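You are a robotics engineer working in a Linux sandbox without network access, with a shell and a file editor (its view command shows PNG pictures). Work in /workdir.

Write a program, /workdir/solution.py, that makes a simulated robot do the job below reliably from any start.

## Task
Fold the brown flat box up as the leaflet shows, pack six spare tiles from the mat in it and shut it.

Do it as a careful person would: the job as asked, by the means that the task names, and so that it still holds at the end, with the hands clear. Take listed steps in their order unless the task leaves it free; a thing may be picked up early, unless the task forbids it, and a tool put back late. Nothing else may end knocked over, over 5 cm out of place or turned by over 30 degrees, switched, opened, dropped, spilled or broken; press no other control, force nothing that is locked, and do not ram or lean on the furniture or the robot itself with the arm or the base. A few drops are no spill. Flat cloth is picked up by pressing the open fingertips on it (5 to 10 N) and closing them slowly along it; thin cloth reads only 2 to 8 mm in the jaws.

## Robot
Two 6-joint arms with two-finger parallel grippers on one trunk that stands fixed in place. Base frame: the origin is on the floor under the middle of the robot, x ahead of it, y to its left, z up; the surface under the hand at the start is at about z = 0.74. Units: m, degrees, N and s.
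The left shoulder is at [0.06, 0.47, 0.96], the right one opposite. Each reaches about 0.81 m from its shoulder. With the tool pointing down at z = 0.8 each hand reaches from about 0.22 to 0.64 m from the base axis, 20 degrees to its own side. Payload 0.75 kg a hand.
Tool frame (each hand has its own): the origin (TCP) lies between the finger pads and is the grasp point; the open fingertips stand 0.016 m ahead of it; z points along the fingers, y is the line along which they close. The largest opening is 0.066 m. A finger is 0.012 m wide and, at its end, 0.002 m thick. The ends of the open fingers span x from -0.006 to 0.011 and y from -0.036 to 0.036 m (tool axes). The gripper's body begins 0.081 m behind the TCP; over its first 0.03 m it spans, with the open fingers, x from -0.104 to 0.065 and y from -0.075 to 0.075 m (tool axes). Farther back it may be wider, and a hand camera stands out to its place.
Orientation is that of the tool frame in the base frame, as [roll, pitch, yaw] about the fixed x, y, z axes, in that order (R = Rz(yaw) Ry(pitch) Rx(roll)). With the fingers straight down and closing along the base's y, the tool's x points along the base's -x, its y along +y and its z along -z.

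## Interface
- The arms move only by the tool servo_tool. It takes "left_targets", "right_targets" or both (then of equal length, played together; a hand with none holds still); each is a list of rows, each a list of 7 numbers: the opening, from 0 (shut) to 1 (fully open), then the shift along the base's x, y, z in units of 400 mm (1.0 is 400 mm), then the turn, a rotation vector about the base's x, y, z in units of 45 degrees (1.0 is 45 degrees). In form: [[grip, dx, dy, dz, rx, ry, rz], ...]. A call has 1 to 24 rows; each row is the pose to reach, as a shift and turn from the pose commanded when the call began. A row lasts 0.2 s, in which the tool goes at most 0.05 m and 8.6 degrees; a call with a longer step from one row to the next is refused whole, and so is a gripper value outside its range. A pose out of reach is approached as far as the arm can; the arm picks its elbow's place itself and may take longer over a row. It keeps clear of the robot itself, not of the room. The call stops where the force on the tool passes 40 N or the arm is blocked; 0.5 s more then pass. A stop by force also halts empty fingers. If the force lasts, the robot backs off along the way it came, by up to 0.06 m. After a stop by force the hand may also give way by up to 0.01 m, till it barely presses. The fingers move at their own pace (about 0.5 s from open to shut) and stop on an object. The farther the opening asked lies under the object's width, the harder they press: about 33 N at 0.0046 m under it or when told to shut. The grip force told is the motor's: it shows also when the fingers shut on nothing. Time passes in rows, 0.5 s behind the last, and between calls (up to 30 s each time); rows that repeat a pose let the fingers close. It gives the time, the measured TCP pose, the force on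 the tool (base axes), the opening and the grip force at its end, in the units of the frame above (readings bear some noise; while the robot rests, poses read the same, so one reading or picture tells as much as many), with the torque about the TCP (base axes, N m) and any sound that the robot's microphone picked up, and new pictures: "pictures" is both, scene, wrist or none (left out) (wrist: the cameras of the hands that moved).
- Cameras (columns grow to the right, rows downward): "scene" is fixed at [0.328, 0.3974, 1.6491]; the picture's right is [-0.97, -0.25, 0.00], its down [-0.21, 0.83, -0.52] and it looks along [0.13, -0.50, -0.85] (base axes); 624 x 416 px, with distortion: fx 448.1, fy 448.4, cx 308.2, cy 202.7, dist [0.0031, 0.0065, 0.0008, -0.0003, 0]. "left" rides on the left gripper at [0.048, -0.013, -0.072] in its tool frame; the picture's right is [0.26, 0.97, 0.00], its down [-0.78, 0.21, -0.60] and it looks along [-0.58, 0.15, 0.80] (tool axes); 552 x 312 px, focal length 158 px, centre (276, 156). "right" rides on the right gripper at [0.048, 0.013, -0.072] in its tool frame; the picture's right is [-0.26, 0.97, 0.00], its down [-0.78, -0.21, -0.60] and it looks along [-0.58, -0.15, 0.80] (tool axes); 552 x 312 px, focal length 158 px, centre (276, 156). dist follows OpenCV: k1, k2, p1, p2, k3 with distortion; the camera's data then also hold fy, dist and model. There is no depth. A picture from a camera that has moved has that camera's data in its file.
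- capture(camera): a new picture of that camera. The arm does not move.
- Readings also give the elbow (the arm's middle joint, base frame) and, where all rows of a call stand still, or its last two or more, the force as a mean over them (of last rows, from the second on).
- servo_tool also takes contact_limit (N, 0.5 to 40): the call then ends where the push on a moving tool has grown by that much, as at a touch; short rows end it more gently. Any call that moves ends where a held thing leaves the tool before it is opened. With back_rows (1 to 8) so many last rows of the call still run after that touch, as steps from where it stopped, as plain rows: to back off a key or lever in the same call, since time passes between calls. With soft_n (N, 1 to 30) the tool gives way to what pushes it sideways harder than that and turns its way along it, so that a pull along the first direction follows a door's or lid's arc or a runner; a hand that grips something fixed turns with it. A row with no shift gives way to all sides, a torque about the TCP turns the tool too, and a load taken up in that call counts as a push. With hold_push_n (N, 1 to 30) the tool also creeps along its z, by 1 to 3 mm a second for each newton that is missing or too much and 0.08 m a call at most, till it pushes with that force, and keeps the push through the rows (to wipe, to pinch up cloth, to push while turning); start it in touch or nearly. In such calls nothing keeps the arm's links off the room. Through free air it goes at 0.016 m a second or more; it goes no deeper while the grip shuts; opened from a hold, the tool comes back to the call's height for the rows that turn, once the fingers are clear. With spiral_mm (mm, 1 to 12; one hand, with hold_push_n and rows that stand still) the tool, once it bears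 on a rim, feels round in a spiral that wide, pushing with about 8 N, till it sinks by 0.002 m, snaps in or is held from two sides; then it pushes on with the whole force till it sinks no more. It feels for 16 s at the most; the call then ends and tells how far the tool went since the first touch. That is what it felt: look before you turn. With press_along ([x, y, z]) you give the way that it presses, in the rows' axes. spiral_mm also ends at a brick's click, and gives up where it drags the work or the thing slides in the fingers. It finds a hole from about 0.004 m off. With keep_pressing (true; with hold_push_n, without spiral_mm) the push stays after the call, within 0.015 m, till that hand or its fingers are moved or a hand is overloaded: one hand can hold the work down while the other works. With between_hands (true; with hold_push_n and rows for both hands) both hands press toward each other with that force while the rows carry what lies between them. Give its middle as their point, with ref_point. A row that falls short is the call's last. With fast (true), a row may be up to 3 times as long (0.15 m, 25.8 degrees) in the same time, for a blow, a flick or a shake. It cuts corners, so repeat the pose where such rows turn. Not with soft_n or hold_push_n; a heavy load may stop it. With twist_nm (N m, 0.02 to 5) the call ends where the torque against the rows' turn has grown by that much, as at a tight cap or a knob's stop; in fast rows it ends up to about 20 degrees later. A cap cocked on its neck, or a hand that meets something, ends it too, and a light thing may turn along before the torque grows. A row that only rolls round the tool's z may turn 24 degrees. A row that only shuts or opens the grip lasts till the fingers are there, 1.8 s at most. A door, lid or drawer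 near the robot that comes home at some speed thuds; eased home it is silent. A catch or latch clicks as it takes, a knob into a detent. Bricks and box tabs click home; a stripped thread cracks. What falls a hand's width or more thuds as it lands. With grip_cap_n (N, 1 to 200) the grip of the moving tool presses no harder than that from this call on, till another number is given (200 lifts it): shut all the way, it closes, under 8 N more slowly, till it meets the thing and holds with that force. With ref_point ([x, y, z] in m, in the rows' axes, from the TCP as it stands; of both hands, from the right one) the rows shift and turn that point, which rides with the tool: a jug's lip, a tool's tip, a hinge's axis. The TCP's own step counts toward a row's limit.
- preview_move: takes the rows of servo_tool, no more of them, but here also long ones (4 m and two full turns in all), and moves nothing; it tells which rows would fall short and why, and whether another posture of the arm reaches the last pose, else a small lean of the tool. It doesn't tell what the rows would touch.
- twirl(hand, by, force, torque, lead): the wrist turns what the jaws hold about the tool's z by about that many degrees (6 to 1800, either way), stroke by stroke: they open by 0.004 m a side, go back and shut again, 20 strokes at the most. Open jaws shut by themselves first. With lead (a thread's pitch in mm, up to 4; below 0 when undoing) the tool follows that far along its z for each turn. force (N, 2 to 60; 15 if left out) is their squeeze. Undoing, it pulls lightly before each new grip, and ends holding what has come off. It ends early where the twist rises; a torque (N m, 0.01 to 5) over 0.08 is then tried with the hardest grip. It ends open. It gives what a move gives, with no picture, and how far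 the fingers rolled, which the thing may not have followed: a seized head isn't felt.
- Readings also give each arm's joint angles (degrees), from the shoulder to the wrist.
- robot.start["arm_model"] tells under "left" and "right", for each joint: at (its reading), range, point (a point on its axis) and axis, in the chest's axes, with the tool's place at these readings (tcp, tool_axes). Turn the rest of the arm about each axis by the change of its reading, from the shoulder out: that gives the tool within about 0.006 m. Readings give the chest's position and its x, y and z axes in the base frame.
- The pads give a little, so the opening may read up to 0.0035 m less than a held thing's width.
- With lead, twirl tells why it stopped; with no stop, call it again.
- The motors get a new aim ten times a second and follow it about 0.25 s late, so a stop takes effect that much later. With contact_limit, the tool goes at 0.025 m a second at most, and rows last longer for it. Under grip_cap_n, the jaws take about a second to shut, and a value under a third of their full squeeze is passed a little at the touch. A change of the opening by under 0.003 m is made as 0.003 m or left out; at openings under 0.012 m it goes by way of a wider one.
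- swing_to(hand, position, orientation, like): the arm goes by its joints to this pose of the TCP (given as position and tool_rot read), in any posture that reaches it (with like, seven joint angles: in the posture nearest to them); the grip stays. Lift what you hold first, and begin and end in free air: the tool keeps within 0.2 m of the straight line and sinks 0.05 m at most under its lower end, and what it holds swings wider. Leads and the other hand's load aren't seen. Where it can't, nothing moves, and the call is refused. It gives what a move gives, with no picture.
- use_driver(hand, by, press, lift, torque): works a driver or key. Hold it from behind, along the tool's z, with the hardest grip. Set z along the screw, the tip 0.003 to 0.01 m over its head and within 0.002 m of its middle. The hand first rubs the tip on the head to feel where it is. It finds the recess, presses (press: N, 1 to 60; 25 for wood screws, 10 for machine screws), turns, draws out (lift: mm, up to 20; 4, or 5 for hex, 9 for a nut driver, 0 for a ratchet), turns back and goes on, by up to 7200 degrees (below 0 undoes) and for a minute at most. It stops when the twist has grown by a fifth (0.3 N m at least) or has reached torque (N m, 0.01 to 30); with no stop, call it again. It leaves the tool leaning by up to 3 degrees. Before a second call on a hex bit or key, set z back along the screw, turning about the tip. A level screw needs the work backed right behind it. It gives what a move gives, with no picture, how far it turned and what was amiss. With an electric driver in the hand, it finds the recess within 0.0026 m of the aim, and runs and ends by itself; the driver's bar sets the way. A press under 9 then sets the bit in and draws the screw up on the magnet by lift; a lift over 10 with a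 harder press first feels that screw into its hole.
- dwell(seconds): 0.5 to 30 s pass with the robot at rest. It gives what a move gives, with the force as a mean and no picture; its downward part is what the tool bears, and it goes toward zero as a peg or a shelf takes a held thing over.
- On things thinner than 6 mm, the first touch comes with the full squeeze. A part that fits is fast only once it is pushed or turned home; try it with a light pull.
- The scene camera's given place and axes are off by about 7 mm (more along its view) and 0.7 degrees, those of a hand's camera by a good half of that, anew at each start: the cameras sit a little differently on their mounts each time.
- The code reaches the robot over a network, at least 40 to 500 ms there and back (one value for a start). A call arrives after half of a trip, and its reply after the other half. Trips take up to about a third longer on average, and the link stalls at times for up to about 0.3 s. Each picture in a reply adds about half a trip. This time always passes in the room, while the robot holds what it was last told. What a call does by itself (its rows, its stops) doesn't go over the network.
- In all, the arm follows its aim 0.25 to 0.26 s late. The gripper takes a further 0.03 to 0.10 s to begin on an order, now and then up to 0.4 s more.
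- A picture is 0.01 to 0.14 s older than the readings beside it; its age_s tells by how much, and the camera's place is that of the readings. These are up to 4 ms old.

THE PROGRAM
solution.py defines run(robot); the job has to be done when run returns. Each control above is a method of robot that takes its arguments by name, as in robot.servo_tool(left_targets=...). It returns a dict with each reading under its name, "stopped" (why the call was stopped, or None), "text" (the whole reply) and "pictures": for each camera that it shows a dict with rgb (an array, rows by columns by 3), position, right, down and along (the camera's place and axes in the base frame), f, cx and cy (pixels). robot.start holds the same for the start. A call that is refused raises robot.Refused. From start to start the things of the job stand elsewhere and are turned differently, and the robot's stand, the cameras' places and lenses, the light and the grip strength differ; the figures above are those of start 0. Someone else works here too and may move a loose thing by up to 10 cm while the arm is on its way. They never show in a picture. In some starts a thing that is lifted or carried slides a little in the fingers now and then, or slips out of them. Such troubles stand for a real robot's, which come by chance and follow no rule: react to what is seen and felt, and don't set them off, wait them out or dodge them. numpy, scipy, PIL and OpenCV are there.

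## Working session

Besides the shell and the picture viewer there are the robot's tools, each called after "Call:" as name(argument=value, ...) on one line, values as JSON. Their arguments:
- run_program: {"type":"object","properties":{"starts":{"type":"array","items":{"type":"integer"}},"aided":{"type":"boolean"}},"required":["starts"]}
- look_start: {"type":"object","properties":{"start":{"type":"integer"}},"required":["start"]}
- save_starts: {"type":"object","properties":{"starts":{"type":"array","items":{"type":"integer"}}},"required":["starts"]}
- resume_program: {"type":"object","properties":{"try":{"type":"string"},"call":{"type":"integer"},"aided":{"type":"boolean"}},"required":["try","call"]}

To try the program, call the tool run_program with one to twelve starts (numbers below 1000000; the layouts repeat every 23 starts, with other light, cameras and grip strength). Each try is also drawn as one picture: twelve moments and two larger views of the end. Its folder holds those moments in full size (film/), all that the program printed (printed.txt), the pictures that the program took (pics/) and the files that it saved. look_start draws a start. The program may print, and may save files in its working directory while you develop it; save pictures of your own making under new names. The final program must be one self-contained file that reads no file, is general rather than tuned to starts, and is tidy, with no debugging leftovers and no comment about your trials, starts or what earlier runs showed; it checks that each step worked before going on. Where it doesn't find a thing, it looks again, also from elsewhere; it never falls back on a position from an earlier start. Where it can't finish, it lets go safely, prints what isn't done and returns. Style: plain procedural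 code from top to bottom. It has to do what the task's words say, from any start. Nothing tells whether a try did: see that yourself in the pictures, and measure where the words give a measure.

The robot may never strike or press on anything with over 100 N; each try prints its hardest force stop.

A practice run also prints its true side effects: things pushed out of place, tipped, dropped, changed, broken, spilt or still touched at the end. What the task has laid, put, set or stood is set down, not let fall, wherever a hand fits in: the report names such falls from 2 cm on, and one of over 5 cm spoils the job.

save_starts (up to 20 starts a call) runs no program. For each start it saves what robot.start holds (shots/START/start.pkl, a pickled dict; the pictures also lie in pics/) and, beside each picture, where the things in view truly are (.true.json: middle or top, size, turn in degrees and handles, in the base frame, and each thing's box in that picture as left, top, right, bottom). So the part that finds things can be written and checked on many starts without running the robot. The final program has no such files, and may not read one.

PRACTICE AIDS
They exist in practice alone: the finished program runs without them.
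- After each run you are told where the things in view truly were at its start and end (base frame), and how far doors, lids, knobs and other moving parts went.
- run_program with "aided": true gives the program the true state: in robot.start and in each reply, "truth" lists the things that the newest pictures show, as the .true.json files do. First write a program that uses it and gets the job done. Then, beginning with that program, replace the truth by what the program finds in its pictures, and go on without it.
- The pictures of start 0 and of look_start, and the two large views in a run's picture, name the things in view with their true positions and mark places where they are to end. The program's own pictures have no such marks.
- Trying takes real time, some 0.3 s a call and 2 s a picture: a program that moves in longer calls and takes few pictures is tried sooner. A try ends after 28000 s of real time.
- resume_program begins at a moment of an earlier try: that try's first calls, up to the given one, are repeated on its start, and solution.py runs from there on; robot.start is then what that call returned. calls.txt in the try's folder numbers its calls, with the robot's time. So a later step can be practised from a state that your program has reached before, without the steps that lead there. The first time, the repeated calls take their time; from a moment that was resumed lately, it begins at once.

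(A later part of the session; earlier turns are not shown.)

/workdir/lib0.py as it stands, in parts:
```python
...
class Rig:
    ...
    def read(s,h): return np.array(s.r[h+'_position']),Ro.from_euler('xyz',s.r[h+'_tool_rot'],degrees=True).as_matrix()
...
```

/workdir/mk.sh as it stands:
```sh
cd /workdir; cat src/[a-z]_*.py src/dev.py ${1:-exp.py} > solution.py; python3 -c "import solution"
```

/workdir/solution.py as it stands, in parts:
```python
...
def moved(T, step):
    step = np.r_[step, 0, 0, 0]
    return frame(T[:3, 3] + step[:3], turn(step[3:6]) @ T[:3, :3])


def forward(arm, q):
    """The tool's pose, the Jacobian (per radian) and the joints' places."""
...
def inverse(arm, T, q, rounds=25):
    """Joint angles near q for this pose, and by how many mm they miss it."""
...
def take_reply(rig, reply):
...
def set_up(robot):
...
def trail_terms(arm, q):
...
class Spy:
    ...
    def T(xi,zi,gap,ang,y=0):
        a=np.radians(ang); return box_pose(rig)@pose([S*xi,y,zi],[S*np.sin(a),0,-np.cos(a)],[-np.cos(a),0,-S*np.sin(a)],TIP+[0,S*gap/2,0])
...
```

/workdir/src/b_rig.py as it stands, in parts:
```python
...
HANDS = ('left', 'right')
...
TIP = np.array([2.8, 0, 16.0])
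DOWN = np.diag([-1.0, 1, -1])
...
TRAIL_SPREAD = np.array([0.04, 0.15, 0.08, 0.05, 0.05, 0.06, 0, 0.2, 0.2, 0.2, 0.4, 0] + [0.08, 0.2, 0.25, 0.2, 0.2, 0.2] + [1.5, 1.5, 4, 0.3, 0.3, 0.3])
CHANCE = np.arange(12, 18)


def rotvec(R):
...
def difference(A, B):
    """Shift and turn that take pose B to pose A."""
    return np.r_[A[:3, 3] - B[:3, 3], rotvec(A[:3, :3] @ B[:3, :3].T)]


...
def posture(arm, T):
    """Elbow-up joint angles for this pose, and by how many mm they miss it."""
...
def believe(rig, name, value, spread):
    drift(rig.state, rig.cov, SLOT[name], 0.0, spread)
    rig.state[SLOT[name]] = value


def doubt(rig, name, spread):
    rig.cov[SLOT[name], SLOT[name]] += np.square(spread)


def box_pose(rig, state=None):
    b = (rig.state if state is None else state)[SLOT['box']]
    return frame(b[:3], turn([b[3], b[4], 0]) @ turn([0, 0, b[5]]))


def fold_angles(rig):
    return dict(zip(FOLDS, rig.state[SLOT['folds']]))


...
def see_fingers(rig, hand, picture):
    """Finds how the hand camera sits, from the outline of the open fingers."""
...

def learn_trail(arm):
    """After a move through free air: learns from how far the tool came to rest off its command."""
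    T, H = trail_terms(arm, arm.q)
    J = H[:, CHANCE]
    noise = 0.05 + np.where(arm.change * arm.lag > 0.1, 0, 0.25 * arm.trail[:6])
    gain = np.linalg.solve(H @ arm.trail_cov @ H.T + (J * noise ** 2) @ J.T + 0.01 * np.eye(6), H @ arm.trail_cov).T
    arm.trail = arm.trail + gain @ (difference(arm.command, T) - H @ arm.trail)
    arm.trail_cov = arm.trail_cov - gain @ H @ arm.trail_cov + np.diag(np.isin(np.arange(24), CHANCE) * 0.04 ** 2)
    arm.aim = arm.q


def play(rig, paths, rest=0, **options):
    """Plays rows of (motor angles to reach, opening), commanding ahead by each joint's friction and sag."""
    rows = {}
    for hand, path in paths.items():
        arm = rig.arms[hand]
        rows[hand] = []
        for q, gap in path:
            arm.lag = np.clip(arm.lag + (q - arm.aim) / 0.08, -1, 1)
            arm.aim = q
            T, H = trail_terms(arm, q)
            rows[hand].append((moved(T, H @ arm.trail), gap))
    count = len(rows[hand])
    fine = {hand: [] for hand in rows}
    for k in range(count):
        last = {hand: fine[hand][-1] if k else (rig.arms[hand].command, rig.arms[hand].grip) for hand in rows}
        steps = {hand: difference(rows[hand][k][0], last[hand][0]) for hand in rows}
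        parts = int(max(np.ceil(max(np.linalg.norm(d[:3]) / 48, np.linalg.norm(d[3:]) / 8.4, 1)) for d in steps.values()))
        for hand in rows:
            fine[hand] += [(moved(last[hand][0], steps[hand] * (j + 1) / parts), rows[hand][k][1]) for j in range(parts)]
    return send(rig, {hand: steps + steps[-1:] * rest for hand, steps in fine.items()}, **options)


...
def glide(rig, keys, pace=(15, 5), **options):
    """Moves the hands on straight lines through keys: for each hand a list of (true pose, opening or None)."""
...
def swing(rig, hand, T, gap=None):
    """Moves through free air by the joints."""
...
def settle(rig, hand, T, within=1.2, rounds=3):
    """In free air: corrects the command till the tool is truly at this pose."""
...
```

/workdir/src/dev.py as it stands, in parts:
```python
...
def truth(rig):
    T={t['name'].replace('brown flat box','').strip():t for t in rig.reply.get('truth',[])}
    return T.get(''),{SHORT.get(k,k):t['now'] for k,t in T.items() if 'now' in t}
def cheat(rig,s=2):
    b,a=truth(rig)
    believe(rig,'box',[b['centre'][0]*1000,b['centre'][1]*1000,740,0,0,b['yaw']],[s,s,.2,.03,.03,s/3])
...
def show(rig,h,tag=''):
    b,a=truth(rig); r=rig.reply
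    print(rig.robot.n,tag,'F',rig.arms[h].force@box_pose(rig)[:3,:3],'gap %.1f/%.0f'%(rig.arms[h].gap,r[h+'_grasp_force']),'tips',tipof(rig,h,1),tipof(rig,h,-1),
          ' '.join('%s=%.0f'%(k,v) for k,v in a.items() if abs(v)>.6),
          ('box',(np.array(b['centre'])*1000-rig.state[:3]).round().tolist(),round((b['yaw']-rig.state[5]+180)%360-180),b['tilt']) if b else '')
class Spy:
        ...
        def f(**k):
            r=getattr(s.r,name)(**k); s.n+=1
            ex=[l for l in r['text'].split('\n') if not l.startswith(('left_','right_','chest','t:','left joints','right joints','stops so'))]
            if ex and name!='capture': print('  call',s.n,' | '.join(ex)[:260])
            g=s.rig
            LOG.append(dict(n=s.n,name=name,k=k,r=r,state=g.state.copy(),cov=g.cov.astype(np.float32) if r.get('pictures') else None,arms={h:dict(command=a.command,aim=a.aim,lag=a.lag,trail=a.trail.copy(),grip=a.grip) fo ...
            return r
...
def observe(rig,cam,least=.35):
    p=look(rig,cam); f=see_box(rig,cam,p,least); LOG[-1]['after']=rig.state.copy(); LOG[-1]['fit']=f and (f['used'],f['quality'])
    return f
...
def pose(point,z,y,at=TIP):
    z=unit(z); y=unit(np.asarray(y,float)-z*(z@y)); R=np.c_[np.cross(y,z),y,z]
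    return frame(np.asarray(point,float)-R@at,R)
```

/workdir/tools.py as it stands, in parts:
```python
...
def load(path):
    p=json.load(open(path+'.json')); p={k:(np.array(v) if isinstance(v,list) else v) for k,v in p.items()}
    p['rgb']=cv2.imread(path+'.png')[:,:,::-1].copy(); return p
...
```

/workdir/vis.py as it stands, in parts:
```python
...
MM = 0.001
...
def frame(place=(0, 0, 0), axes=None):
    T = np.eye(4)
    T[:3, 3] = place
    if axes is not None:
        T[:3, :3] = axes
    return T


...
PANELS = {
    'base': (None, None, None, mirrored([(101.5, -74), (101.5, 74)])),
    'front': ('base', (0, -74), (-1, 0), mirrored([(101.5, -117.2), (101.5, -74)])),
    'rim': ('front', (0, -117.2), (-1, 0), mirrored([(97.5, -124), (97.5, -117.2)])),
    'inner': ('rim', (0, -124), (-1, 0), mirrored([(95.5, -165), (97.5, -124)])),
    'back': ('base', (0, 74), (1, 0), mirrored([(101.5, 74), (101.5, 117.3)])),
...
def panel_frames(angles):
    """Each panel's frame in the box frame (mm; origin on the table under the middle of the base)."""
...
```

Call:
run_program(starts=[17,0], aided=true)

```text
start 17: the program ran to its end; ended at 118 s after 49 calls; force stops 1, the hardest at 40 N; side effects: none; picture: runs/019_start17/film.png
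truly, at the start (base frame, m): brown flat box middle [0.373, -0.13, 0.741], turned -95.0 degrees; spare tile middle [0.373, 0.157, 0.757], turned 130.0 degrees; brown flat box inside top [0.375, -0.131, 0.743], turned -95.0 degrees; spare tile middle [0.493, 0.158, 0.757], turned 137.0 degrees; spare tile middle [0.553, 0.219, 0.757], turned 139.0 degrees; spare tile middle [0.433, 0.098, 0.757], turned 132.0 degrees; spare tile middle [0.433, 0.217, 0.757], turned 142.0 degrees; spare tile middle [0.493, 0.278, 0.757], turned 129.0 degrees; brown flat box left side middle [0.383, -0.008, 0.741], turned to 0.0 degrees (shut 90.0, open 0.0); brown flat box left front ear middle [0.286, 0.0, 0.741], turned to -0.0 degrees (shut 90.0, open 0.0); brown flat box front wall middle [0.277, -0.122, 0.741], turned to -0.0 degrees (shut 90.0, open 0.0); mat middle [0.463, 0.188, 0.744], turned 135.0 degrees; brown flat box wall top middle [0.253, -0.12, 0.741], turned to -0.0 degrees (shut 90.0, open 0.0); brown flat box left back ear middle [0.478, -0.016, 0.741], turned to 0.0 degrees (shut 90.0, open 0.0); brown flat box inner wall middle [0.228, -0.118, 0.741], turned to 0.0 degrees (shut 90.0, open 0.0); brown flat box back wall middle [0.468, -0.138, 0.741], turned to -0.0 degrees (shut 90.0, open 0.0)
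truly, at the end (base frame, m): brown flat box middle [0.395, -0.088, 0.742], turned -94.0 degrees; spare tile middle [0.377, 0.174, 0.757], turned 134.0 degrees; brown flat box inside top [0.397, -0.088, 0.743], turned -94.0 degrees; spare tile middle [0.496, 0.182, 0.757], turned 141.0 degrees; spare tile middle [0.552, 0.246, 0.757], turned 143.0 degrees; spare tile middle [0.44, 0.118, 0.757], turned 136.0 degrees; spare tile middle [0.433, 0.238, 0.757], turned 146.0 degrees; spare tile middle [0.489, 0.302, 0.757], turned 133.0 degrees; brown flat box right side middle [0.387, -0.209, 0.751], turned to 25.2 degrees (shut 90.0, open 0.0); brown flat box right back ear middle [0.481, -0.215, 0.751], turned to 0.0 degrees (shut 90.0, open 0.0); brown flat box right front ear middle [0.289, -0.202, 0.751], turned to 0.0 degrees (shut 90.0, open 0.0); brown flat box back wall middle [0.491, -0.095, 0.742], turned to -0.0 degrees (shut 90.0, open 0.0); brown flat box front wall middle [0.3, -0.081, 0.742], turned to 0.1 degrees (shut 90.0, open 0.0); brown flat box wall top middle [0.275, -0.08, 0.742], turned to -0.0 degrees (shut 90.0, open 0.0); brown flat box right lid wing middle [0.576, -0.214, 0.742], turned to 0.0 degrees (shut 90.0, open 0.0); brown flat box inner wall middle [0.25, -0.078, 0.742], turned to -0.0 degrees (shut 90.0, open 0.0)
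truly, parts that move: brown flat box left side turns from 90 (shut) to 0 (open) degrees: 0 at the start, 0 to 0 on the way, 0 at the end; brown flat box left front ear turns from 90 (shut) to 0 (open) degrees: -0 at the start, -0 to -0 on the way, -0 at the end; brown flat box front wall turns from 90 (shut) to 0 (open) degrees: -0 at the start, -0 to 0.2 on the way, 0.1 at the end; brown flat box wall top turns from 90 (shut) to 0 (open) degrees: -0 at the start, -0 to -0 on the way, -0 at the end; brown flat box left back ear turns from 90 (shut) to 0 (open) degrees: 0 at the start, 0 to 0 on the way, 0 at the end; brown flat box inner wall turns from 90 (shut) to 0 (open) degrees: 0 at the start, 0 to 0 on the way, -0 at the end; brown flat box back wall turns from 90 (shut) to 0 (open) degrees: -0 at the start, -0 to -0 on the way, -0 at the end; brown flat box right side turns from 90 (shut) to 0 (open) degrees: 0 at the start, 0 to 52.4 on the way, 25.2 at the end
2.0, 1.0], 0, 0)
15 (92, -5, 53, 12) F [ 5.5 -4.2 12.7] gap 51.1/9 tips [88.9  4.4  3.4] [139.    4.3  13.6] sideR=18 ('box', [4.0, 3.0, 1.0], 1, 0)
16 (92, -5, 60, 12) F [-4.   2.9  4.6] gap 60.0/0 tips [86.8  4.8  3.8] [145.7   4.9  15. ] sideR=3 ('box', [5.0, 5.0, 1.0], 1, 0)
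  wait 5 3.4
19 (92, 15, 60, 0) F [-2.4  2.8 -2.6] gap 60.0/0 tips [95.6 -0.7 15.1] [155.6  -1.1  15.2] sideR=3 ('box', [2.0, 0.0, 2.0], 0, 0)
24 (96, -5, 49, -3) F [ 7.2 -6.8 19.7] gap 47.6/8 tips [93.8  1.8  2.9] [141.3   1.9   0. ] sideR=3 ('box', [3.0, 3.0, 1.0], 0, 0)
25 (96, -5, 49, 20) F [ 5.2 -5.3 14.1] gap 46.0/8 tips [93.2  2.1  3.6] [136.8   2.1  18.5] sideR=29 ('box', [3.0, 3.0, 1.0], 0, 0)
  call 26 stopped in row 8 (right hand): the force on the tool passed its limit at 40 N (the readings are from after the stop); the commanded pose is now the measured one
26 (96, -5, 48, 40) F [-2.7 -0.   6.4] gap 39.3/3 tips [97.6  3.   4.8] [129.7   2.7  27.5] sideR=39 ('box', [4.0, 5.0, 1.0], 0, 0)
  wait 5 39.0
28 (96, -5, 60, 40) F [ 4.1 -3.7  0.9] gap 60.3/0 tips [90.8  4.7  4.7] [138.2   3.7  42. ] sideR=18 ('box', [6.0, 9.0, 1.0], 0, 0)
  wait 5 17.8
32 (96, 15, 64, 0) F [-3.6  3.2 -1.9] gap 63.5/0 tips [100.8   0.9  25.6] [164.3   0.2  24.2] sideR=18 ('box', [3.0, 1.0, 2.0], 0, 0)
36 (96, -5, 40, 0) F [ 9.5 -8.  20.9] gap 45.3/8 tips [93.8  2.8  3. ] [139.1   3.3   2.9] sideR=18 ('box', [6.0, 3.0, 1.0], 1, 0)
37 (96, -5, 40, 20) F [ 6.9 -6.5 17. ] gap 41.9/8 tips [94.1  4.1  3.7] [133.5   4.   17.8] sideR=40 ('box', [7.0, 4.0, 1.0], 1, 0)
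38 (97, -5, 20, 20) F [12.1 -5.6 22.7] gap 39.6/10 tips [89.8  6.7  3.7] [127.    6.6  17.3] sideR=39 ('box', [10.0, 11.0, 1.0], 1, 0)
40 (99, -5, 3, 10) F [ 3.   2.6 12.6] gap 38.2/8 tips [102.9   0.3   4.2] [140.5   0.1  10.9] sideR=29 ('box', [4.0, 3.0, 1.0], 0, 0)
41 (99, -5, 60, 0) F [-2.3 -0.1  6.8] gap 60.0/0 tips [94.1  2.1  3.3] [154.    2.5   2.2] sideR=20 ('box', [5.0, 5.0, 1.0], 0, 0)
  wait 5 19.5
43 (99, -5, 3, 0) F [11.2 -2.4 17.5] gap 40.3/9 tips [84.8  7.7  2.9] [125.1   7.6   2.9] sideR=21 ('box', [12.0, 16.0, 1.0], 0, 0)
45 (99, -5, 3, 30) F [11.5 -7.4 25.8] gap 38.9/8 tips [97.5 -2.2  6.1] [131.2  -2.5  25.5] sideR=52 ('box', [2.0, 5.0, 1.0], 0, 0)
46 (99, -5, 60, 0) F [-1.7 -0.5  8.1] gap 60.3/0 tips [93.   2.9  3.6] [153.2   3.9   2.3] sideR=25 ('box', [5.0, 7.0, 1.0], 0, 0)
  wait 10 25.3
49 (96, 60, 60, 0) F [ 1.  -0.  -2.6] gap 60.3/0 tips [97.2  0.2 60.4] [157.5   0.4  60. ] sideR=25 ('box', [1.0, 1.0, 2.0], 0, 0)

start 0: the program ran to its end; ended at 108 s after 46 calls; force stops 0; side effects: none; picture: runs/019_start0/film.png
truly, at the start (base frame, m): brown flat box middle [0.436, -0.271, 0.741], turned 171.0 degrees; spare tile middle [0.39, 0.055, 0.757], turned -7.0 degrees; brown flat box inside top [0.436, -0.273, 0.743], turned 171.0 degrees; spare tile middle [0.473, 0.04, 0.757], turned -17.0 degrees; spare tile middle [0.489, 0.123, 0.757], turned -4.0 degrees; spare tile middle [0.505, 0.207, 0.757], turned -16.0 degrees; spare tile middle [0.406, 0.139, 0.757], turned -9.0 degrees; spare tile middle [0.422, 0.222, 0.757], turned -14.0 degrees; mat middle [0.448, 0.131, 0.744], turned -11.0 degrees; brown flat box right front ear middle [0.33, -0.156, 0.741], turned to -0.0 degrees (shut 90.0, open 0.0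); brown flat box right side middle [0.315, -0.252, 0.741], turned to 0.0 degrees (shut 90.0, open 0.0); brown flat box wall top middle [0.455, -0.152, 0.741], turned to -0.0 degrees (shut 90.0, open 0.0); brown flat box inner wall middle [0.459, -0.128, 0.741], turned to 0.0 degrees (shut 90.0, open 0.0); brown flat box front wall middle [0.451, -0.177, 0.741], turned to -0.0 degrees (shut 90.0, open 0.0); brown flat box right back ear middle [0.3, -0.346, 0.741], turned to 0.0 degrees (shut 90.0, open 0.0); brown flat box left front ear middle [0.573, -0.194, 0.741], turned to -0.0 degrees (shut 90.0, open 0.0)
truly, at the end (base frame, m): brown flat box middle [0.419, -0.273, 0.742], turned 173.0 degrees; spare tile middle [0.39, 0.055, 0.757], turned -7.0 degrees; brown flat box inside top [0.419, -0.274, 0.743], turned 173.0 degrees; spare tile middle [0.473, 0.04, 0.757], turned -17.0 degrees; spare tile middle [0.489, 0.123, 0.757], turned -4.0 degrees; spare tile middle [0.505, 0.207, 0.757], turned -16.0 degrees; spare tile middle [0.406, 0.139, 0.757], turned -9.0 degrees; spare tile middle [0.422, 0.222, 0.757], turned -14.0 degrees; brown flat box left side middle [0.541, -0.288, 0.742], turned to 0.0 degrees (shut 90.0, open 0.0); brown flat box left back ear middle [0.529, -0.382, 0.742], turned to 0.1 degrees (shut 90.0, open 0.0); brown flat box left front ear middle [0.553, -0.191, 0.742], turned to 0.1 degrees (shut 90.0, open 0.0); brown flat box back wall middle [0.407, -0.368, 0.742], turned to 0.0 degrees (shut 90.0, open 0.0); brown flat box front wall middle [0.431, -0.178, 0.742], turned to 0.0 degrees (shut 90.0, open 0.0); brown flat box left lid wing middle [0.508, -0.474, 0.742], turned to 0.0 degrees (shut 90.0, open 0.0); brown flat box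 wall top middle [0.434, -0.153, 0.742], turned to -0.0 degrees (shut 90.0, open 0.0); brown flat box inner wall middle [0.437, -0.129, 0.742], turned to 0.0 degrees (shut 90.0, open 0.0)
truly, parts that move: brown flat box right front ear turns from 90 (shut) to 0 (open) degrees: -0 at the start, -0 to -0 on the way, -0 at the end; brown flat box right side turns from 90 (shut) to 0 (open) degrees: 0 at the start, 0 to 0 on the way, 0 at the end; brown flat box wall top turns from 90 (shut) to 0 (open) degrees: -0 at the start, -0 to -0 on the way, -0 at the end; brown flat box inner wall turns from 90 (shut) to 0 (open) degrees: 0 at the start, 0 to 0 on the way, 0 at the end; brown flat box front wall turns from 90 (shut) to 0 (open) degrees: -0 at the start, -0 to -0 on the way, 0 at the end; brown flat box right back ear turns from 90 (shut) to 0 (open) degrees: 0 at the start, 0 to 0 on the way, 0 at the end; brown flat box left front ear turns from 90 (shut) to 0 (open) degrees: -0 at the start, -0 to 0.1 on the way, 0.1 at the end; brown flat box back wall turns from 90 (shut) to 0 (open) degrees: -0 at the start, -0 to -0 on the way, 0 at the end
-1.5 -1.4 -0.2] gap 0.0/0 tips [-113.2   -1.4   10.5] [-113.2   -1.4   10.5]  ('box', [7.0, 2.0, 2.0], 0, 0)
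  wait 5 -0.0
out of reach right [ 31.  37. 110. -89.  24. 175.] 9.4685784722682
out of reach right [ 31.  37. 109. -89.  24. 175.] 18.936468373142237
out of reach right [ 31.  37. 109. -88.  23. 175.] 28.402694832499684
out of reach right [ 30.  37. 109. -88.  23. 175.] 37.86725443760363
out of reach right [ 30.  37. 109. -88.  23. 175.] 47.33014548192233
out of reach right [ 30.  37. 109. -88.  23. 175.] 56.79136799305162
out of reach right [ 30.  37. 109. -88.  23. 175.] 66.2509237566051
out of reach right [ 30.  37. 109. -88.  23. 175.] 75.70881633605468
out of reach right [ 30.  36. 109. -87.  23. 175.] 85.16505108847811
out of reach right [ 30.  36. 109. -87.  23. 175.] 94.61963517619026
out of reach right [ 30.  36. 109. -87.  23. 175.] 104.07257757427617
out of reach right [ 30.  36. 109. -87.  23. 175.] 113.52388907396772
26 (96, -5, 60, 40) F [1.9 1.2 2.3] gap 60.2/0 tips [-142.   -21.4   41.5] [-103.6   10.     7.4]  ('box', [2.0, -3.0, 1.0], 0, 0)
  wait 5 0.0
30 (96, 15, 64, 0) F [5.4 2.6 0.9] gap 63.6/0 tips [-160.6   -4.7   15.6] [-97.   -4.8  15.7]  ('box', [3.0, 1.0, 2.0], 0, 0)
33 (96, -5, 40, 0) F [-1.5 -0.9  0.2] gap 35.4/0 tips [-138.    -1.5    3.9] [-102.6   -1.5    3.2]  ('box', [9.0, 2.0, 1.0], 0, 0)
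34 (96, -5, 40, 20) F [-2.7 -1.3 -0.8] gap 0.7/0 tips [-117.5   -1.     4.6] [-116.8   -1.     4.4]  ('box', [14.0, 2.0, 2.0], -1, 0)
35 (97, -5, 20, 20) F [-5.1 -3.4  1.3] gap 0.3/0 tips [-111.    -1.2    3.3] [-110.7   -1.2    3.2]  ('box', [9.0, 2.0, 2.0], 0, 0)
37 (99, -5, 3, 10) F [1.1 2.5 7.7] gap 0.3/0 tips [-104.    -5.1    3.6] [-103.7   -5.1    3.5]  ('box', [3.0, 5.0, 1.0], 0, 0)
38 (99, -5, 60, 0) F [ 8.9  2.  12.6] gap 60.9/2 tips [-159.6   -5.9    3.5] [-98.7  -5.6   3. ]  ('box', [-2.0, 5.0, 2.0], 1, 0)
  wait 5 0.0
40 (99, -5, 3, 0) F [-3.6  0.5  4.1] gap 24.1/0 tips [-116.7   -2.5    3.8] [-92.6  -2.7   3.3]  ('box', [-8.0, 3.0, 1.0], 1, 0)
out of reach right [ 28.  37. 107. -58.  20. 175.] 13.446388052325462
42 (99, -5, 3, 30) F [-5.5 -2.   0.9] gap 0.0/13 tips [-105.2   -3.4    4.4] [-105.2   -3.4    4.4]  ('box', [-2.0, 2.0, 1.0], 1, 0)
43 (99, -5, 60, 0) F [ 9.2  3.  10.9] gap 60.5/2 tips [-160.    -4.6    3.6] [-99.5  -4.2   3. ]  ('box', [-5.0, 4.0, 2.0], 1, 0)
  wait 10 -0.0
46 (96, 60, 60, 0) F [-0.2  0.4 -2.3] gap 60.2/0 tips [-164.     4.5   59.7] [-103.8    3.3   60. ]  ('box', [3.0, 0.0, 2.0], 0, 0)
```

```bash
cd /workdir && cat > t7.py <<'E'
from solution import *
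np.set_printoptions(precision=2)
A=[];B=[]
for run in ('019_start17','018_start17','019_start0'):
    st,log,_,_=pickle.load(open('runs/%s/log.pkl'%run,'rb')); rig=set_up(SimpleNamespace(start=st)); h='right'; arm=rig.arms[h]; tau=[];E=[]
    for l in log:
        if h+'_targets' not in l['k']: continue
        take_reply(rig,l['r']); q=arm.q; T,J,Pj=forward(arm,q); J[:3]/=1000
        if l['r']['stopped']: print('stop',q); break
        t=J.T@np.r_[l['r'][h+'_force'],l['r'][h+'_ft_torque']]
        tr=l['arms'][h]['trail'].copy(); tr[:6]=0; tr[12:18]=0; _,H=trail_terms(arm,q)
        e=inverse(arm,moved(l['arms'][h]['command'],-H@tr),q)[0]-q
        if run=='019_start17' and 10<l['n']: print(l['n'],q.round(),t,e)
        if np.abs(e).max()<12: tau.append(t);E.append(e)
    tau=np.array(tau);E=np.radians(E)
    print(run,[ (np.polyfit(E[:,j],tau[:,j],1)[0].round(1),np.corrcoef(E[:,j],tau[:,j])[0,1].round(2)) for j in range(6)])
E
python3 t7.py | sed 's/np.float64//g'
```

```text
11 [ 35.  27. 116.   4.  34.  39.] [0.   0.8  0.45 0.01 0.11 0.01] [-0.28 -1.2  -0.39  0.07 -0.11 -0.28]
12 [ 35.  27. 116.   4.  34.  39.] [ 0.13 -0.43  1.65  0.02  1.04 -0.03] [-0.21  1.01 -0.23  0.28 -0.5  -0.39]
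13 [ 35.  28. 116.   4.  33.  39.] [ 0.23 -4.9   2.77 -0.13  3.2   0.11] [-0.2   2.03 -0.39  0.16 -1.3  -0.36]
14 [ 35.  28. 115.   4.  33.  40.] [-1.16 -4.38  1.55 -0.41  2.13 -0.02] [ 0.11  1.98 -0.42  0.25 -0.48 -0.16]
15 [ 41.  32. 106. -11.  49.  57.] [-0.51 -3.84  0.36  0.12  1.38  0.01] [ 0.07  1.86 -0.27 -0.02 -0.25  0.16]
16 [ 41.  31. 107. -11.  48.  56.] [ 0.35 -2.79 -2.94  0.   -0.93  0.03] [-0.2   0.23  0.52 -0.11  0.14 -0.06]
18 [ 36.  26. 115.   0.  38.  44.] [ 0.01  0.32 -1.07 -0.03 -0.7  -0.  ] [-0.13 -0.98  0.36  0.3   0.07 -0.37]
20 [ 34.  27. 116.   4.  34.  38.] [-0.05 -0.73 -0.79 -0.04 -0.22 -0.03] [ 0.01  1.08  0.52  0.32 -0.43 -0.23]
21 [ 34.  27. 116.   5.  34.  38.] [-0.16 -0.53 -0.23 -0.04 -0.02  0.02] [ 0.25  0.74  0.47  0.16 -0.18 -0.07]
22 [ 34.  27. 116.   4.  34.  38.] [-0.27  0.34 -1.02 -0.03 -0.75  0.02] [ 0.16 -1.08  0.43 -0.    0.04  0.  ]
23 [ 34.  27. 117.   4.  32.  38.] [-0.5  -5.8   0.22 -0.27  1.98  0.07] [ 0.04  2.33 -0.2   0.48 -0.72 -0.47]
24 [ 35.  28. 115.   5.  33.  39.] [-0.35 -5.28  0.85 -0.14  2.01  0.  ] [ 0.07  2.06 -0.47  0.06 -0.32  0.14]
25 [ 44.  35. 101. -15.  58.  61.] [-0.08 -4.27  0.41  0.15  1.79 -0.05] [ 0.1   2.28 -0.86 -0.08  0.5   0.44]
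stop [ 48.18  44.41  87.44 -20.86  77.    65.74]
019_start17 [((-71.5), (-0.55)), ((-83.7), (-0.81)), ((-109.1), (-0.73)), ((-24.7), (-0.62)), ((-69.4), (-0.45)), ((-2.3), (-0.29))]
018_start17 [((-116.9), (-0.84)), ((-70.2), (-0.7)), ((-116.6), (-0.89)), ((-29.5), (-0.63)), ((-41.1), (-0.3)), ((-2.5), (-0.36))]
019_start0 [((-73.3), (-0.61)), ((-45.2), (-0.5)), ((-127.3), (-0.79)), ((-9.1), (-0.22)), ((1.8), (0.01)), ((0.7), (0.08))]
```

```bash
cd /workdir && python3 - <<'E'
s=open('src/b_rig.py').read()
s=s.replace("CHANCE = np.arange(12, 18)\n","CHANCE = np.arange(12, 18)\nSTIFFNESS = np.array([80, 80, 80, 30, 30, 10.0])\n")
s=s.replace("def play(rig, paths, rest=0, **options):","def play(rig, paths, rest=0, push={}, **options):")
s=s.replace("            rows[hand].append((moved(T, H @ arm.trail), gap))","""            rows[hand].append((moved(T, H @ arm.trail + bent(T, H[:, CHANCE], *push.get(hand, ()))), gap))""")
s=s.replace("def learn_trail(arm):",'''def bent(T, J, force=(0, 0, 0), at=TIP):
    """How far the command has to lie beyond the tool for it to push with this force at this point of it."""
    torque = np.degrees(J[:3]).T @ force + J[3:].T @ np.cross(T[:3, :3] @ at, force)
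    return J @ np.degrees(torque * MM / STIFFNESS)


def learn_trail(arm):''')
s+='''

def strain(arm, poses, q=None):
    """How ill a path suits the arm: 0 is easy, 1 is barely possible."""
    q, miss = posture(arm, poses[0]) if q is None else inverse(arm, poses[0], q)
    worst = miss
    for A, B in zip(poses[:1] + poses, poses):
        step = difference(B, A)
        count = int(max(np.linalg.norm(step[:3]) / 40, np.linalg.norm(step[3:]) / 10)) + 1
        for k in range(1, count + 1):
            if worst > 3:
                return worst
            new, miss = inverse(arm, moved(A, step * k / count), q)
            room = np.minimum(new - arm.limits[:, 0], arm.limits[:, 1] - new)
            whirl = np.abs(new - q)[3:].max() / max(np.linalg.norm(step[3:]) / count, np.linalg.norm(step[:3]) / count / 4, 1)
            worst, q = max(worst, miss, (6 / (room + 0.1)).max(), whirl / 5), new
    return worst
'''
open('src/b_rig.py','w').write(s)
E
cat > exp.py <<'E'
def hinge(rig,name):
    """frame: origin on the hinge's middle, x out along the flap when flat, z up, in the world"""
    parent,at,axis,_=PANELS[name]; out=np.array([-axis[1],axis[0],0.])
    return box_pose(rig)@panel_frames(fold_angles(rig))[parent]@frame([*at,0],np.c_[out,np.cross([0,0,1],out),[0,0,1]])
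def hp(x,z,axis,flip,gap=0,y=0):
    """hand in hinge frame; axis = angle of the hand's back from the flat flap's direction; tip at gap/2 toward the inside"""
    a=np.radians(axis); return pose([x,y,z],[-np.cos(a),0,-np.sin(a)],flip*np.array([-np.sin(a),0,np.cos(a)]),TIP+[0,flip*gap/2,0])
def pin(theta,r,flip,dz=0,y=0):
    a=np.radians(theta); return hp(r*np.cos(a),r*np.sin(a)+dz,theta,flip,0,y)
def experiment(rig):
    cheat(rig); h='right'; arm=rig.arms[h]
    for k in HANDS: see_fingers(rig,k,rig.robot.start['pictures'][k])
    swing(rig,'left',frame([300,400,1000],DOWN))
    opts=[(strain(arm,[hinge(rig,N)@pin(t,25,f) for t in (45,145)]),N,f) for N in ('sideR','sideL') for f in (1,-1)]
    _,N,F=min(opts); print(opts); ang=lambda: truth(rig)[1].get(N,0)
    def at(P,g=None,f=swing,pic=1):
        f(rig,h,hinge(rig,N)@P,g); settle(rig,h,hinge(rig,N)@P,rounds=2)
        if pic: see()
    def see():
        doubt(rig,'box',[5,5,0,0,0,2]); believe(rig,N,ang(),3); observe(rig,h)
    def M(P,g,f=0,tag=None,**k):
        P=P if isinstance(P,list) else [P]
        glide(rig,{h:[(hinge(rig,N)@p,g) for p in P]},pace=(6,4),rest=2,push={h:([0,0,-f],TIP+[0,F*arm.gap/2,0])},**k)
        if tag: show(rig,h,tag)
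    at(hp(-80,90,90,F,66),66); at(hp(-8,25,87,F,60),60); at(hp(-8,6,87,F,60),60,go,0)
    M(hp(-8,1.5,87,F,60),60,grip_cap_n=10); M(hp(-8,1.5,87,F,60),60,12,'press'); M(hp(-8,1.5,87,F,52),0,12,'close'); M(hp(-8,1.5,105,F,51),0,12,'15'); M(hp(-8,1.5,120,F,50),0,12,'30')
    M(hp(-8,1.5,120,F,60),60,3,'open'); M([hp(-8,20,110,F,60),hp(0,50,90,F,60)],60); see()
    for goal in (70,95,120,145):
        t=max(45,ang()); a=np.radians(ang()); e=43.5*np.array([np.cos(a),np.sin(a)]); d=np.array([np.cos(np.radians(t)),np.sin(np.radians(t))])
        at(hp(*(e+20*d),t,F),16,go); at(hp(*(e+3*d),t,F),16,go,0)
        M(hp(*(e-12*d),t,F),16,tag='in',grip_cap_n=30); M(hp(*(e-12*d),t,F),0,tag='pinch')
        M([pin(x,31.5,F) for x in np.linspace(t,goal,6)],0,2,'fold %d'%goal)
        if goal==120: take_reply(rig,rig.robot.dwell(seconds=5))
        M([pin(x,31.5,F) for x in np.linspace(goal,goal-25,3)],0,2,'back'); M(pin(goal-25,31.5,F),30); M(pin(goal-25,70,F),30,tag='free'); see()
    take_reply(rig,rig.robot.dwell(seconds=20)); print(ang())
E
sh mk.sh
```

```text
(no output)
```

Call:
run_program(starts=[0], aided=true)

```text
start 0: the program ran to its end; ended at 128 s after 78 calls; force stops 0; side effects: none; picture: runs/020_start0/film.png
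truly, at the start (base frame, m): brown flat box middle [0.436, -0.271, 0.741], turned 171.0 degrees; spare tile middle [0.39, 0.055, 0.757], turned -7.0 degrees; brown flat box inside top [0.436, -0.273, 0.743], turned 171.0 degrees; spare tile middle [0.473, 0.04, 0.757], turned -17.0 degrees; spare tile middle [0.489, 0.123, 0.757], turned -4.0 degrees; spare tile middle [0.505, 0.207, 0.757], turned -16.0 degrees; spare tile middle [0.406, 0.139, 0.757], turned -9.0 degrees; spare tile middle [0.422, 0.222, 0.757], turned -14.0 degrees; mat middle [0.448, 0.131, 0.744], turned -11.0 degrees; brown flat box right front ear middle [0.33, -0.156, 0.741], turned to -0.0 degrees (shut 90.0, open 0.0); brown flat box right side middle [0.315, -0.252, 0.741], turned to 0.0 degrees (shut 90.0, open 0.0); brown flat box wall top middle [0.455, -0.152, 0.741], turned to -0.0 degrees (shut 90.0, open 0.0); brown flat box inner wall middle [0.459, -0.128, 0.741], turned to 0.0 degrees (shut 90.0, open 0.0); brown flat box front wall middle [0.451, -0.177, 0.741], turned to -0.0 degrees (shut 90.0, open 0.0); brown flat box right back ear middle [0.3, -0.346, 0.741], turned to 0.0 degrees (shut 90.0, open 0.0); brown flat box left front ear middle [0.573, -0.194, 0.741], turned to -0.0 degrees (shut 90.0, open 0.0)
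truly, at the end (base frame, m): brown flat box middle [0.435, -0.27, 0.742], turned 171.0 degrees; spare tile middle [0.39, 0.055, 0.757], turned -7.0 degrees; brown flat box inside top [0.435, -0.272, 0.743], turned 171.0 degrees; spare tile middle [0.473, 0.04, 0.757], turned -17.0 degrees; spare tile middle [0.489, 0.123, 0.757], turned -4.0 degrees; spare tile middle [0.505, 0.207, 0.757], turned -16.0 degrees; spare tile middle [0.406, 0.139, 0.757], turned -9.0 degrees; spare tile middle [0.422, 0.222, 0.757], turned -14.0 degrees; brown flat box right side middle [0.313, -0.251, 0.742], turned to 0.1 degrees (shut 90.0, open 0.0); brown flat box front wall middle [0.45, -0.176, 0.742], turned to 0.1 degrees (shut 90.0, open 0.0); brown flat box right front ear middle [0.329, -0.154, 0.742], turned to 0.0 degrees (shut 90.0, open 0.0); brown flat box back wall middle [0.42, -0.365, 0.742], turned to -0.0 degrees (shut 90.0, open 0.0); brown flat box right back ear middle [0.298, -0.345, 0.742], turned to 0.1 degrees (shut 90.0, open 0.0); brown flat box wall top middle [0.454, -0.151, 0.742], turned to -0.0 degrees (shut 90.0, open 0.0); brown flat box inner wall middle [0.458, -0.127, 0.742], turned to 0.0 degrees (shut 90.0, open 0.0); brown flat box left side middle [0.557, -0.29, 0.742], turned to 0.0 degrees (shut 90.0, open 0.0)
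truly, parts that move: brown flat box right front ear turns from 90 (shut) to 0 (open) degrees: -0 at the start, -0 to -0 on the way, 0 at the end; brown flat box right side turns from 90 (shut) to 0 (open) degrees: 0 at the start, 0 to 0.1 on the way, 0.1 at the end; brown flat box wall top turns from 90 (shut) to 0 (open) degrees: -0 at the start, -0 to -0 on the way, -0 at the end; brown flat box inner wall turns from 90 (shut) to 0 (open) degrees: 0 at the start, 0 to 0 on the way, 0 at the end; brown flat box front wall turns from 90 (shut) to 0 (open) degrees: -0 at the start, -0 to 0.1 on the way, 0.1 at the end; brown flat box right back ear turns from 90 (shut) to 0 (open) degrees: 0 at the start, 0 to 0.1 on the way, 0.1 at the end; brown flat box left front ear turns from 90 (shut) to 0 (open) degrees: -0 at the start, -0 to -0 on the way, -0 at the end; brown flat box back wall turns from 90 (shut) to 0 (open) degrees: -0 at the start, -0 to -0 on the way, -0 at the end
('box', [4.0, -3.0, 2.0], -1, 0)
  call 56 right hand out of reach, approached as far as the arm can: row 1 (row 1: the arm would meet the robot's body; short by 0.012 m and 3.0 degrees)
56 fold 120 F [-0.3 -0.3  0.4] gap 0.0/26 tips [140.4   0.   46.2] [140.4   0.   46.2]  ('box', [4.0, -3.0, 2.0], -1, 0)
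59 back F [-2.6 -2.5 -3.2] gap 0.0/26 tips [101.1   1.5  30.1] [101.1   1.5  30.1]  ('box', [4.0, -3.0, 2.0], -1, 0)
61 free F [ 0.5 -0.5 -2.1] gap 29.9/0 tips [110.1  -0.4  73.6] [80.3 -0.3 71. ]  ('box', [4.0, -3.0, 2.0], -1, 0)
  call 63 right hand out of reach, approached as far as the arm can: row 7 (row 7: the arm would meet the robot's body; short by 0.004 m and 2.0 degrees)
  call 64 right hand out of reach, approached as far as the arm can: row 1 (row 1: the arm would meet the robot's body; short by 0.009 m and 4.0 degrees)
  call 65 right hand out of reach, approached as far as the arm can: row 1 (row 1: the arm would meet the robot's body; short by 0.008 m and 4.0 degrees)
  call 67 right hand out of reach, approached as far as the arm can: row 1 (row 1: the arm would meet the robot's body; short by 0.011 m and 4.0 degrees)
  call 68 right hand out of reach, approached as far as the arm can: row 1 (row 1: the arm would meet the robot's body; short by 0.014 m and 4.0 degrees)
  call 69 right hand out of reach, approached as far as the arm can: row 1 (row 1: the arm would meet the robot's body; short by 0.014 m and 4.0 degrees)
  call 70 right hand out of reach, approached as far as the arm can: row 1 (row 1: the arm would meet the robot's body; short by 0.007 m and 2.0 degrees)
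70 in F [-0.3  0.8  0.7] gap 16.0/0 tips [142.7   4.5  29.3] [128.7   4.4  36.9]  ('box', [4.0, -3.0, 2.0], 0, 0)
  call 71 right hand out of reach, approached as far as the arm can: row 1 (row 1: the arm would meet the robot's body; short by 0.008 m and 2.0 degrees)
71 pinch F [ 0.  -0.9  0.7] gap 12.9/0 tips [141.9   4.9  29.8] [130.5   4.8  35.9]  ('box', [4.0, -3.0, 2.0], 0, 0)
  call 72 right hand out of reach, approached as far as the arm can: row 1 (row 1: the arm would meet the robot's body; short by 0.009 m and 3.0 degrees)
72 fold 145 F [-0.4  0.   0.1] gap 0.0/25 tips [135.6   4.1  33.3] [135.6   4.1  33.3]  ('box', [4.0, -3.0, 2.0], 0, 0)
74 back F [-3.8 -3.1 -2.8] gap 0.0/26 tips [89.3  2.6 22.1] [89.3  2.6 22.1]  ('box', [4.0, -3.0, 2.0], 0, 0)
76 free F [ 1.2 -0.3 -2.5] gap 29.9/0 tips [80.5  0.2 67.6] [54.7  0.  52.6]  ('box', [4.0, -3.0, 2.0], 0, 0)
0.1
```

```bash
cd /workdir && head -12 runs/020*/printed.txt | cut -c1-330
```

```text
[(np.float64(60.0), 'sideR', 1), (np.float64(0.6645958296433443), 'sideR', -1), (np.float64(117.42453532779744), 'sideL', 1), (np.float64(114.53584519910073), 'sideL', -1)]
12 press F [-1.1 -3.8 36.1] gap 60.2/0 tips [154.2  -0.2  -1.7] [94.1 -0.5  1.6]  ('box', [2.0, -3.0, 1.0], -1, 0)
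13 close F [-3.2 -4.6 29.4] gap 50.7/9 tips [145.7   1.   -0.8] [95.   0.2  1.8]  ('box', [1.0, -3.0, 1.0], -1, 0)
14 15 F [-6.7 -0.3 24.2] gap 36.9/1 tips [133.9   2.4  11.1] [98.2  2.1  1.9]  ('box', [-2.0, -4.0, 1.0], -1, 0)
15 30 F [-4.6  0.1 13.1] gap 0.0/0 tips [114.8   6.4   1.7] [114.8   6.4   1.7]  ('box', [-15.0, -4.0, 1.0], 0, 0)
16 open F [-0.4 -0.9  5.1] gap 59.3/0 tips [149.6   0.7  32.1] [98.4  1.1  2.2]  ('box', [-0.0, -2.0, 1.0], -1, 0)
  call 19 right hand out of reach, approached as far as the arm can: row 6 (row 6: the arm would meet the robot's body; short by 0.005 m and 4.0 degrees)
  call 20 right hand out of reach, approached as far as the arm can: row 1 (row 1: the arm would meet the robot's body; short by 0.01 m and 4.0 degrees)
  call 21 right hand out of reach, approached as far as the arm can: row 1 (row 1: the arm would meet the robot's body; short by 0.01 m and 4.0 degrees)
  call 23 right hand out of reach, approached as far as the arm can: row 1 (row 1: the arm would meet the robot's body; short by 0.009 m and 4.0 degrees)
  call 24 right hand out of reach, approached as far as the arm can: row 1 (row 1: the arm would meet the robot's body; short by 0.012 m and 4.0 degrees)
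  call 25 right hand out of reach, approached as far as the arm can: row 1 (row 1: the arm would meet the robot's body; short by 0.012 m and 4.0 degrees)
```

View /workdir/runs/020_start0/film.png

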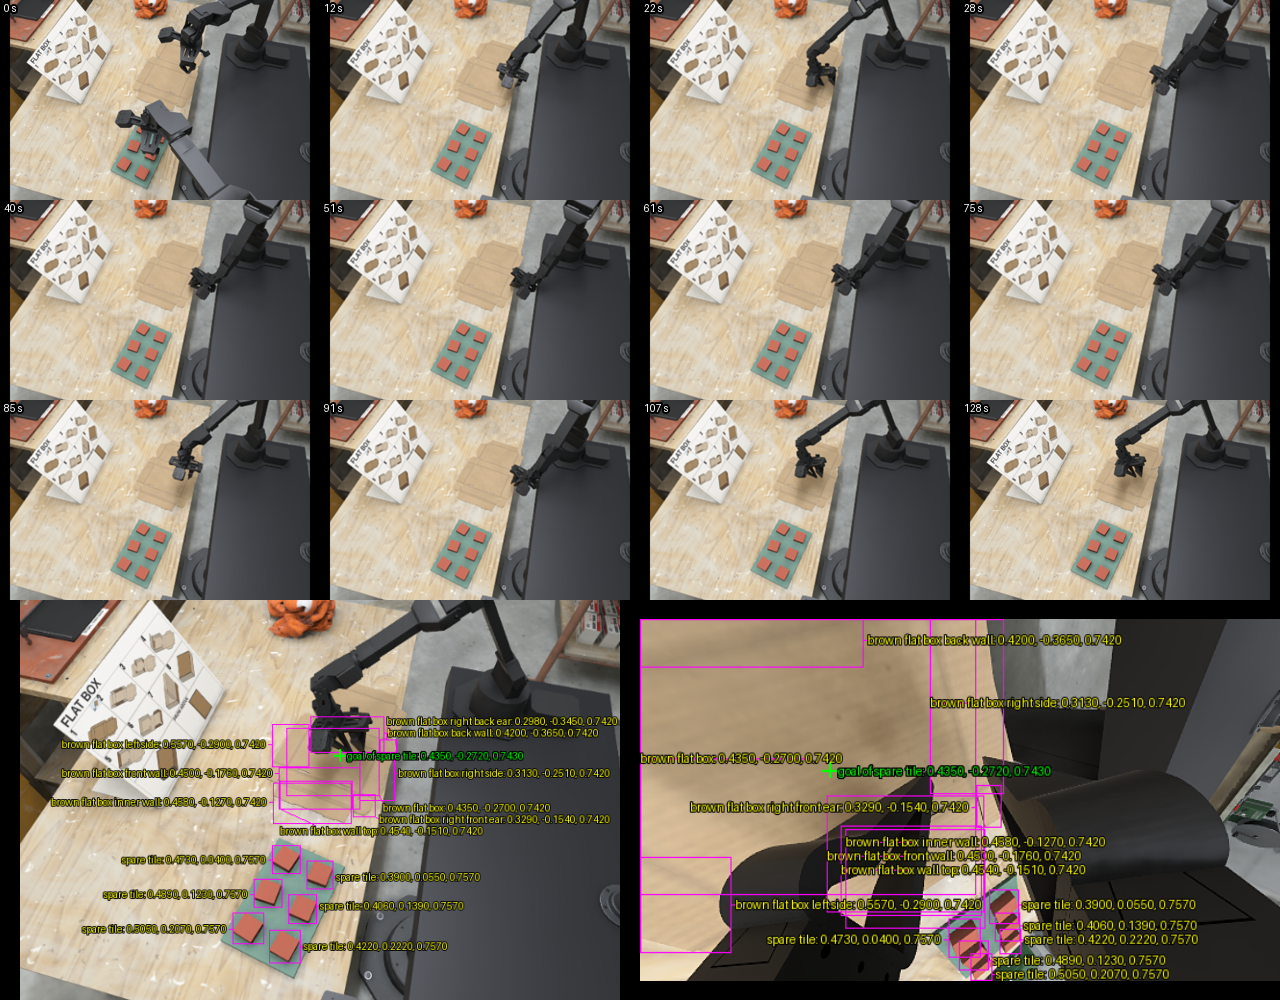

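```bash
cd /workdir && cat > t7.py <<'E'
from solution import *
np.set_printoptions(precision=2)
for run in ('020_start0',):
    st,log,_,_=pickle.load(open('runs/%s/log.pkl'%run,'rb')); rig=set_up(SimpleNamespace(start=st)); h='right'; arm=rig.arms[h]; tau=[];E=[]
    for l in log[8:18]:
        if h+'_targets' not in l['k']: continue
        take_reply(rig,l['r']); q=arm.q; T,J,Pj=forward(arm,q); J[:3]/=1000
        t=J.T@np.r_[l['r'][h+'_force'],l['r'][h+'_ft_torque']]
        tr=l['arms'][h]['trail'].copy(); tr[:18]=0; _,H=trail_terms(arm,q)
        e=inverse(arm,moved(l['arms'][h]['command'],-H@tr),q)[0]-q
        print(l['n'],q.round(),t,e,difference(l['arms'][h]['command'],T),l['r'][h+'_force'],l['r'][h+'_ft_torque'])
print(log[11]['r']['text'])
E
python3 t7.py | sed 's/np.float64//g'
```

```text
10 [ 43.  22. 126.  -5.  29. -38.] [-0.32 -0.4   0.24 -0.1   0.27 -0.01] [ 0.14 -0.11 -0.61  0.05  0.02  0.07] [ 2.46  4.51 -5.82 -0.29 -1.46  0.13] [-0.2, -1.5, 2.0] [-0.03, 0.04, 0.01]
11 [ 43.  23. 126.  -5.  29. -38.] [ 0.04 -0.23  0.63  0.1   0.44  0.06] [-0.25 -0.17 -0.71  0.05 -0.08 -0.27] [ 5.29  3.84 -5.1  -0.14 -1.64  0.11] [-1.7, -1.1, 2.1] [-0.03, 0.07, -0.06]
12 [ 43.  23. 126.  -5.  28. -37.] [  0.56 -13.12  -7.78  -0.36  -1.2   -0.03] [-0.39  2.88  0.77  0.75  0.63 -0.61] [-13.76 -13.51 -26.86  -3.49   2.41  -0.4 ] [1.6, 3.6, 36.1] [-0.34, -0.55, 0.01]
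13 [ 42.  23. 125.  -5.  29. -39.] [  0.39 -11.48  -7.77  -0.6   -1.69  -0.21] [-0.34  3.02  0.72  0.63  0.94  0.39] [-14.81 -14.07 -27.6   -3.72   2.65  -1.24] [3.8, 4.1, 29.4] [-0.23, -0.68, 0.19]
14 [ 34.  29. 114.  14.  48. -61.] [-1.48 -9.81 -6.29 -0.34 -0.72 -0.15] [ 0.21  2.86  0.06 -0.13  0.98  0.81] [-13.08  -6.32 -24.47  -3.02   2.33  -0.07] [6.7, -0.6, 24.2] [-0.11, -0.63, 0.15]
15 [ 29.  37. 104.  19.  64. -68.] [-1.1  -5.21 -2.93  0.13  0.45 -0.05] [ 0.37  1.21 -0.21 -0.21  0.23  0.34] [ -4.86  -0.14 -14.77  -1.46   0.08   0.74] [4.5, -0.7, 13.1] [0.0, -0.01, 0.06]
16 [ 30.  35. 105.  20.  66. -67.] [ 0.12 -1.8  -0.85  0.28  0.38  0.02] [ 0.03 -1.14 -0.31 -0.29 -0.41  0.09] [ 6.03  3.14 -1.61 -0.01 -2.7   0.56] [0.5, 0.8, 5.1] [-0.07, 0.05, 0.02]
17 [ 43.  15. 124.  -0.  40. -42.] [-0.    0.05 -1.32  0.06 -0.74  0.01] [-0.14 -1.68  0.11  0.13 -0.29 -0.3 ] [ 3.25  3.11  1.22  0.52 -2.26  0.23] [3.0, 2.8, -1.8] [0.01, 0.11, -0.01]
t: 15.5
left_position: [0.2984, 0.401, 1.005]
left_tool_rot: [-179.6, 0.5, 180.0]
left_force: [1.8, -0.6, -0.1]
left_mean force: [2.29, -0.69, 0.33]
left_ft_torque: [-0.03, 0.02, 0.0]
left_finger_gap: 0.066
left_grasp_force: 0.0
left_joint angles: [15.9, -20.3, 0.0, 121.3, 0.3, 78.5, 15.8]
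left_elbow: [0.0141, 0.483, 1.2621]
right_position: [0.3125, -0.2449, 0.7561]
right_tool_rot: [-176.4, 0.6, -95.3]
right_force: [1.6, 3.6, 36.1]
right_mean force: [0.95, 3.12, 30.72]
right_ft_torque: [-0.34, -0.55, 0.01]
right_finger_gap: 0.0602
right_grasp_force: 0.5
right_joint angles: [43.1, 23.2, 0.0, 125.6, -4.9, 28.4, -37.5]
right_elbow: [0.1859, -0.3518, 1.212]
right joints allow a turn about the tool's z of: [210.0, -130.0]
chest position: [-0.0003, 0.0004, 0.9601]
chest axes: [[1.0, 0.0, 0.0004], [0.0, 1.0, -0.0004], [-0.0004, 0.0004, 1.0]]
```

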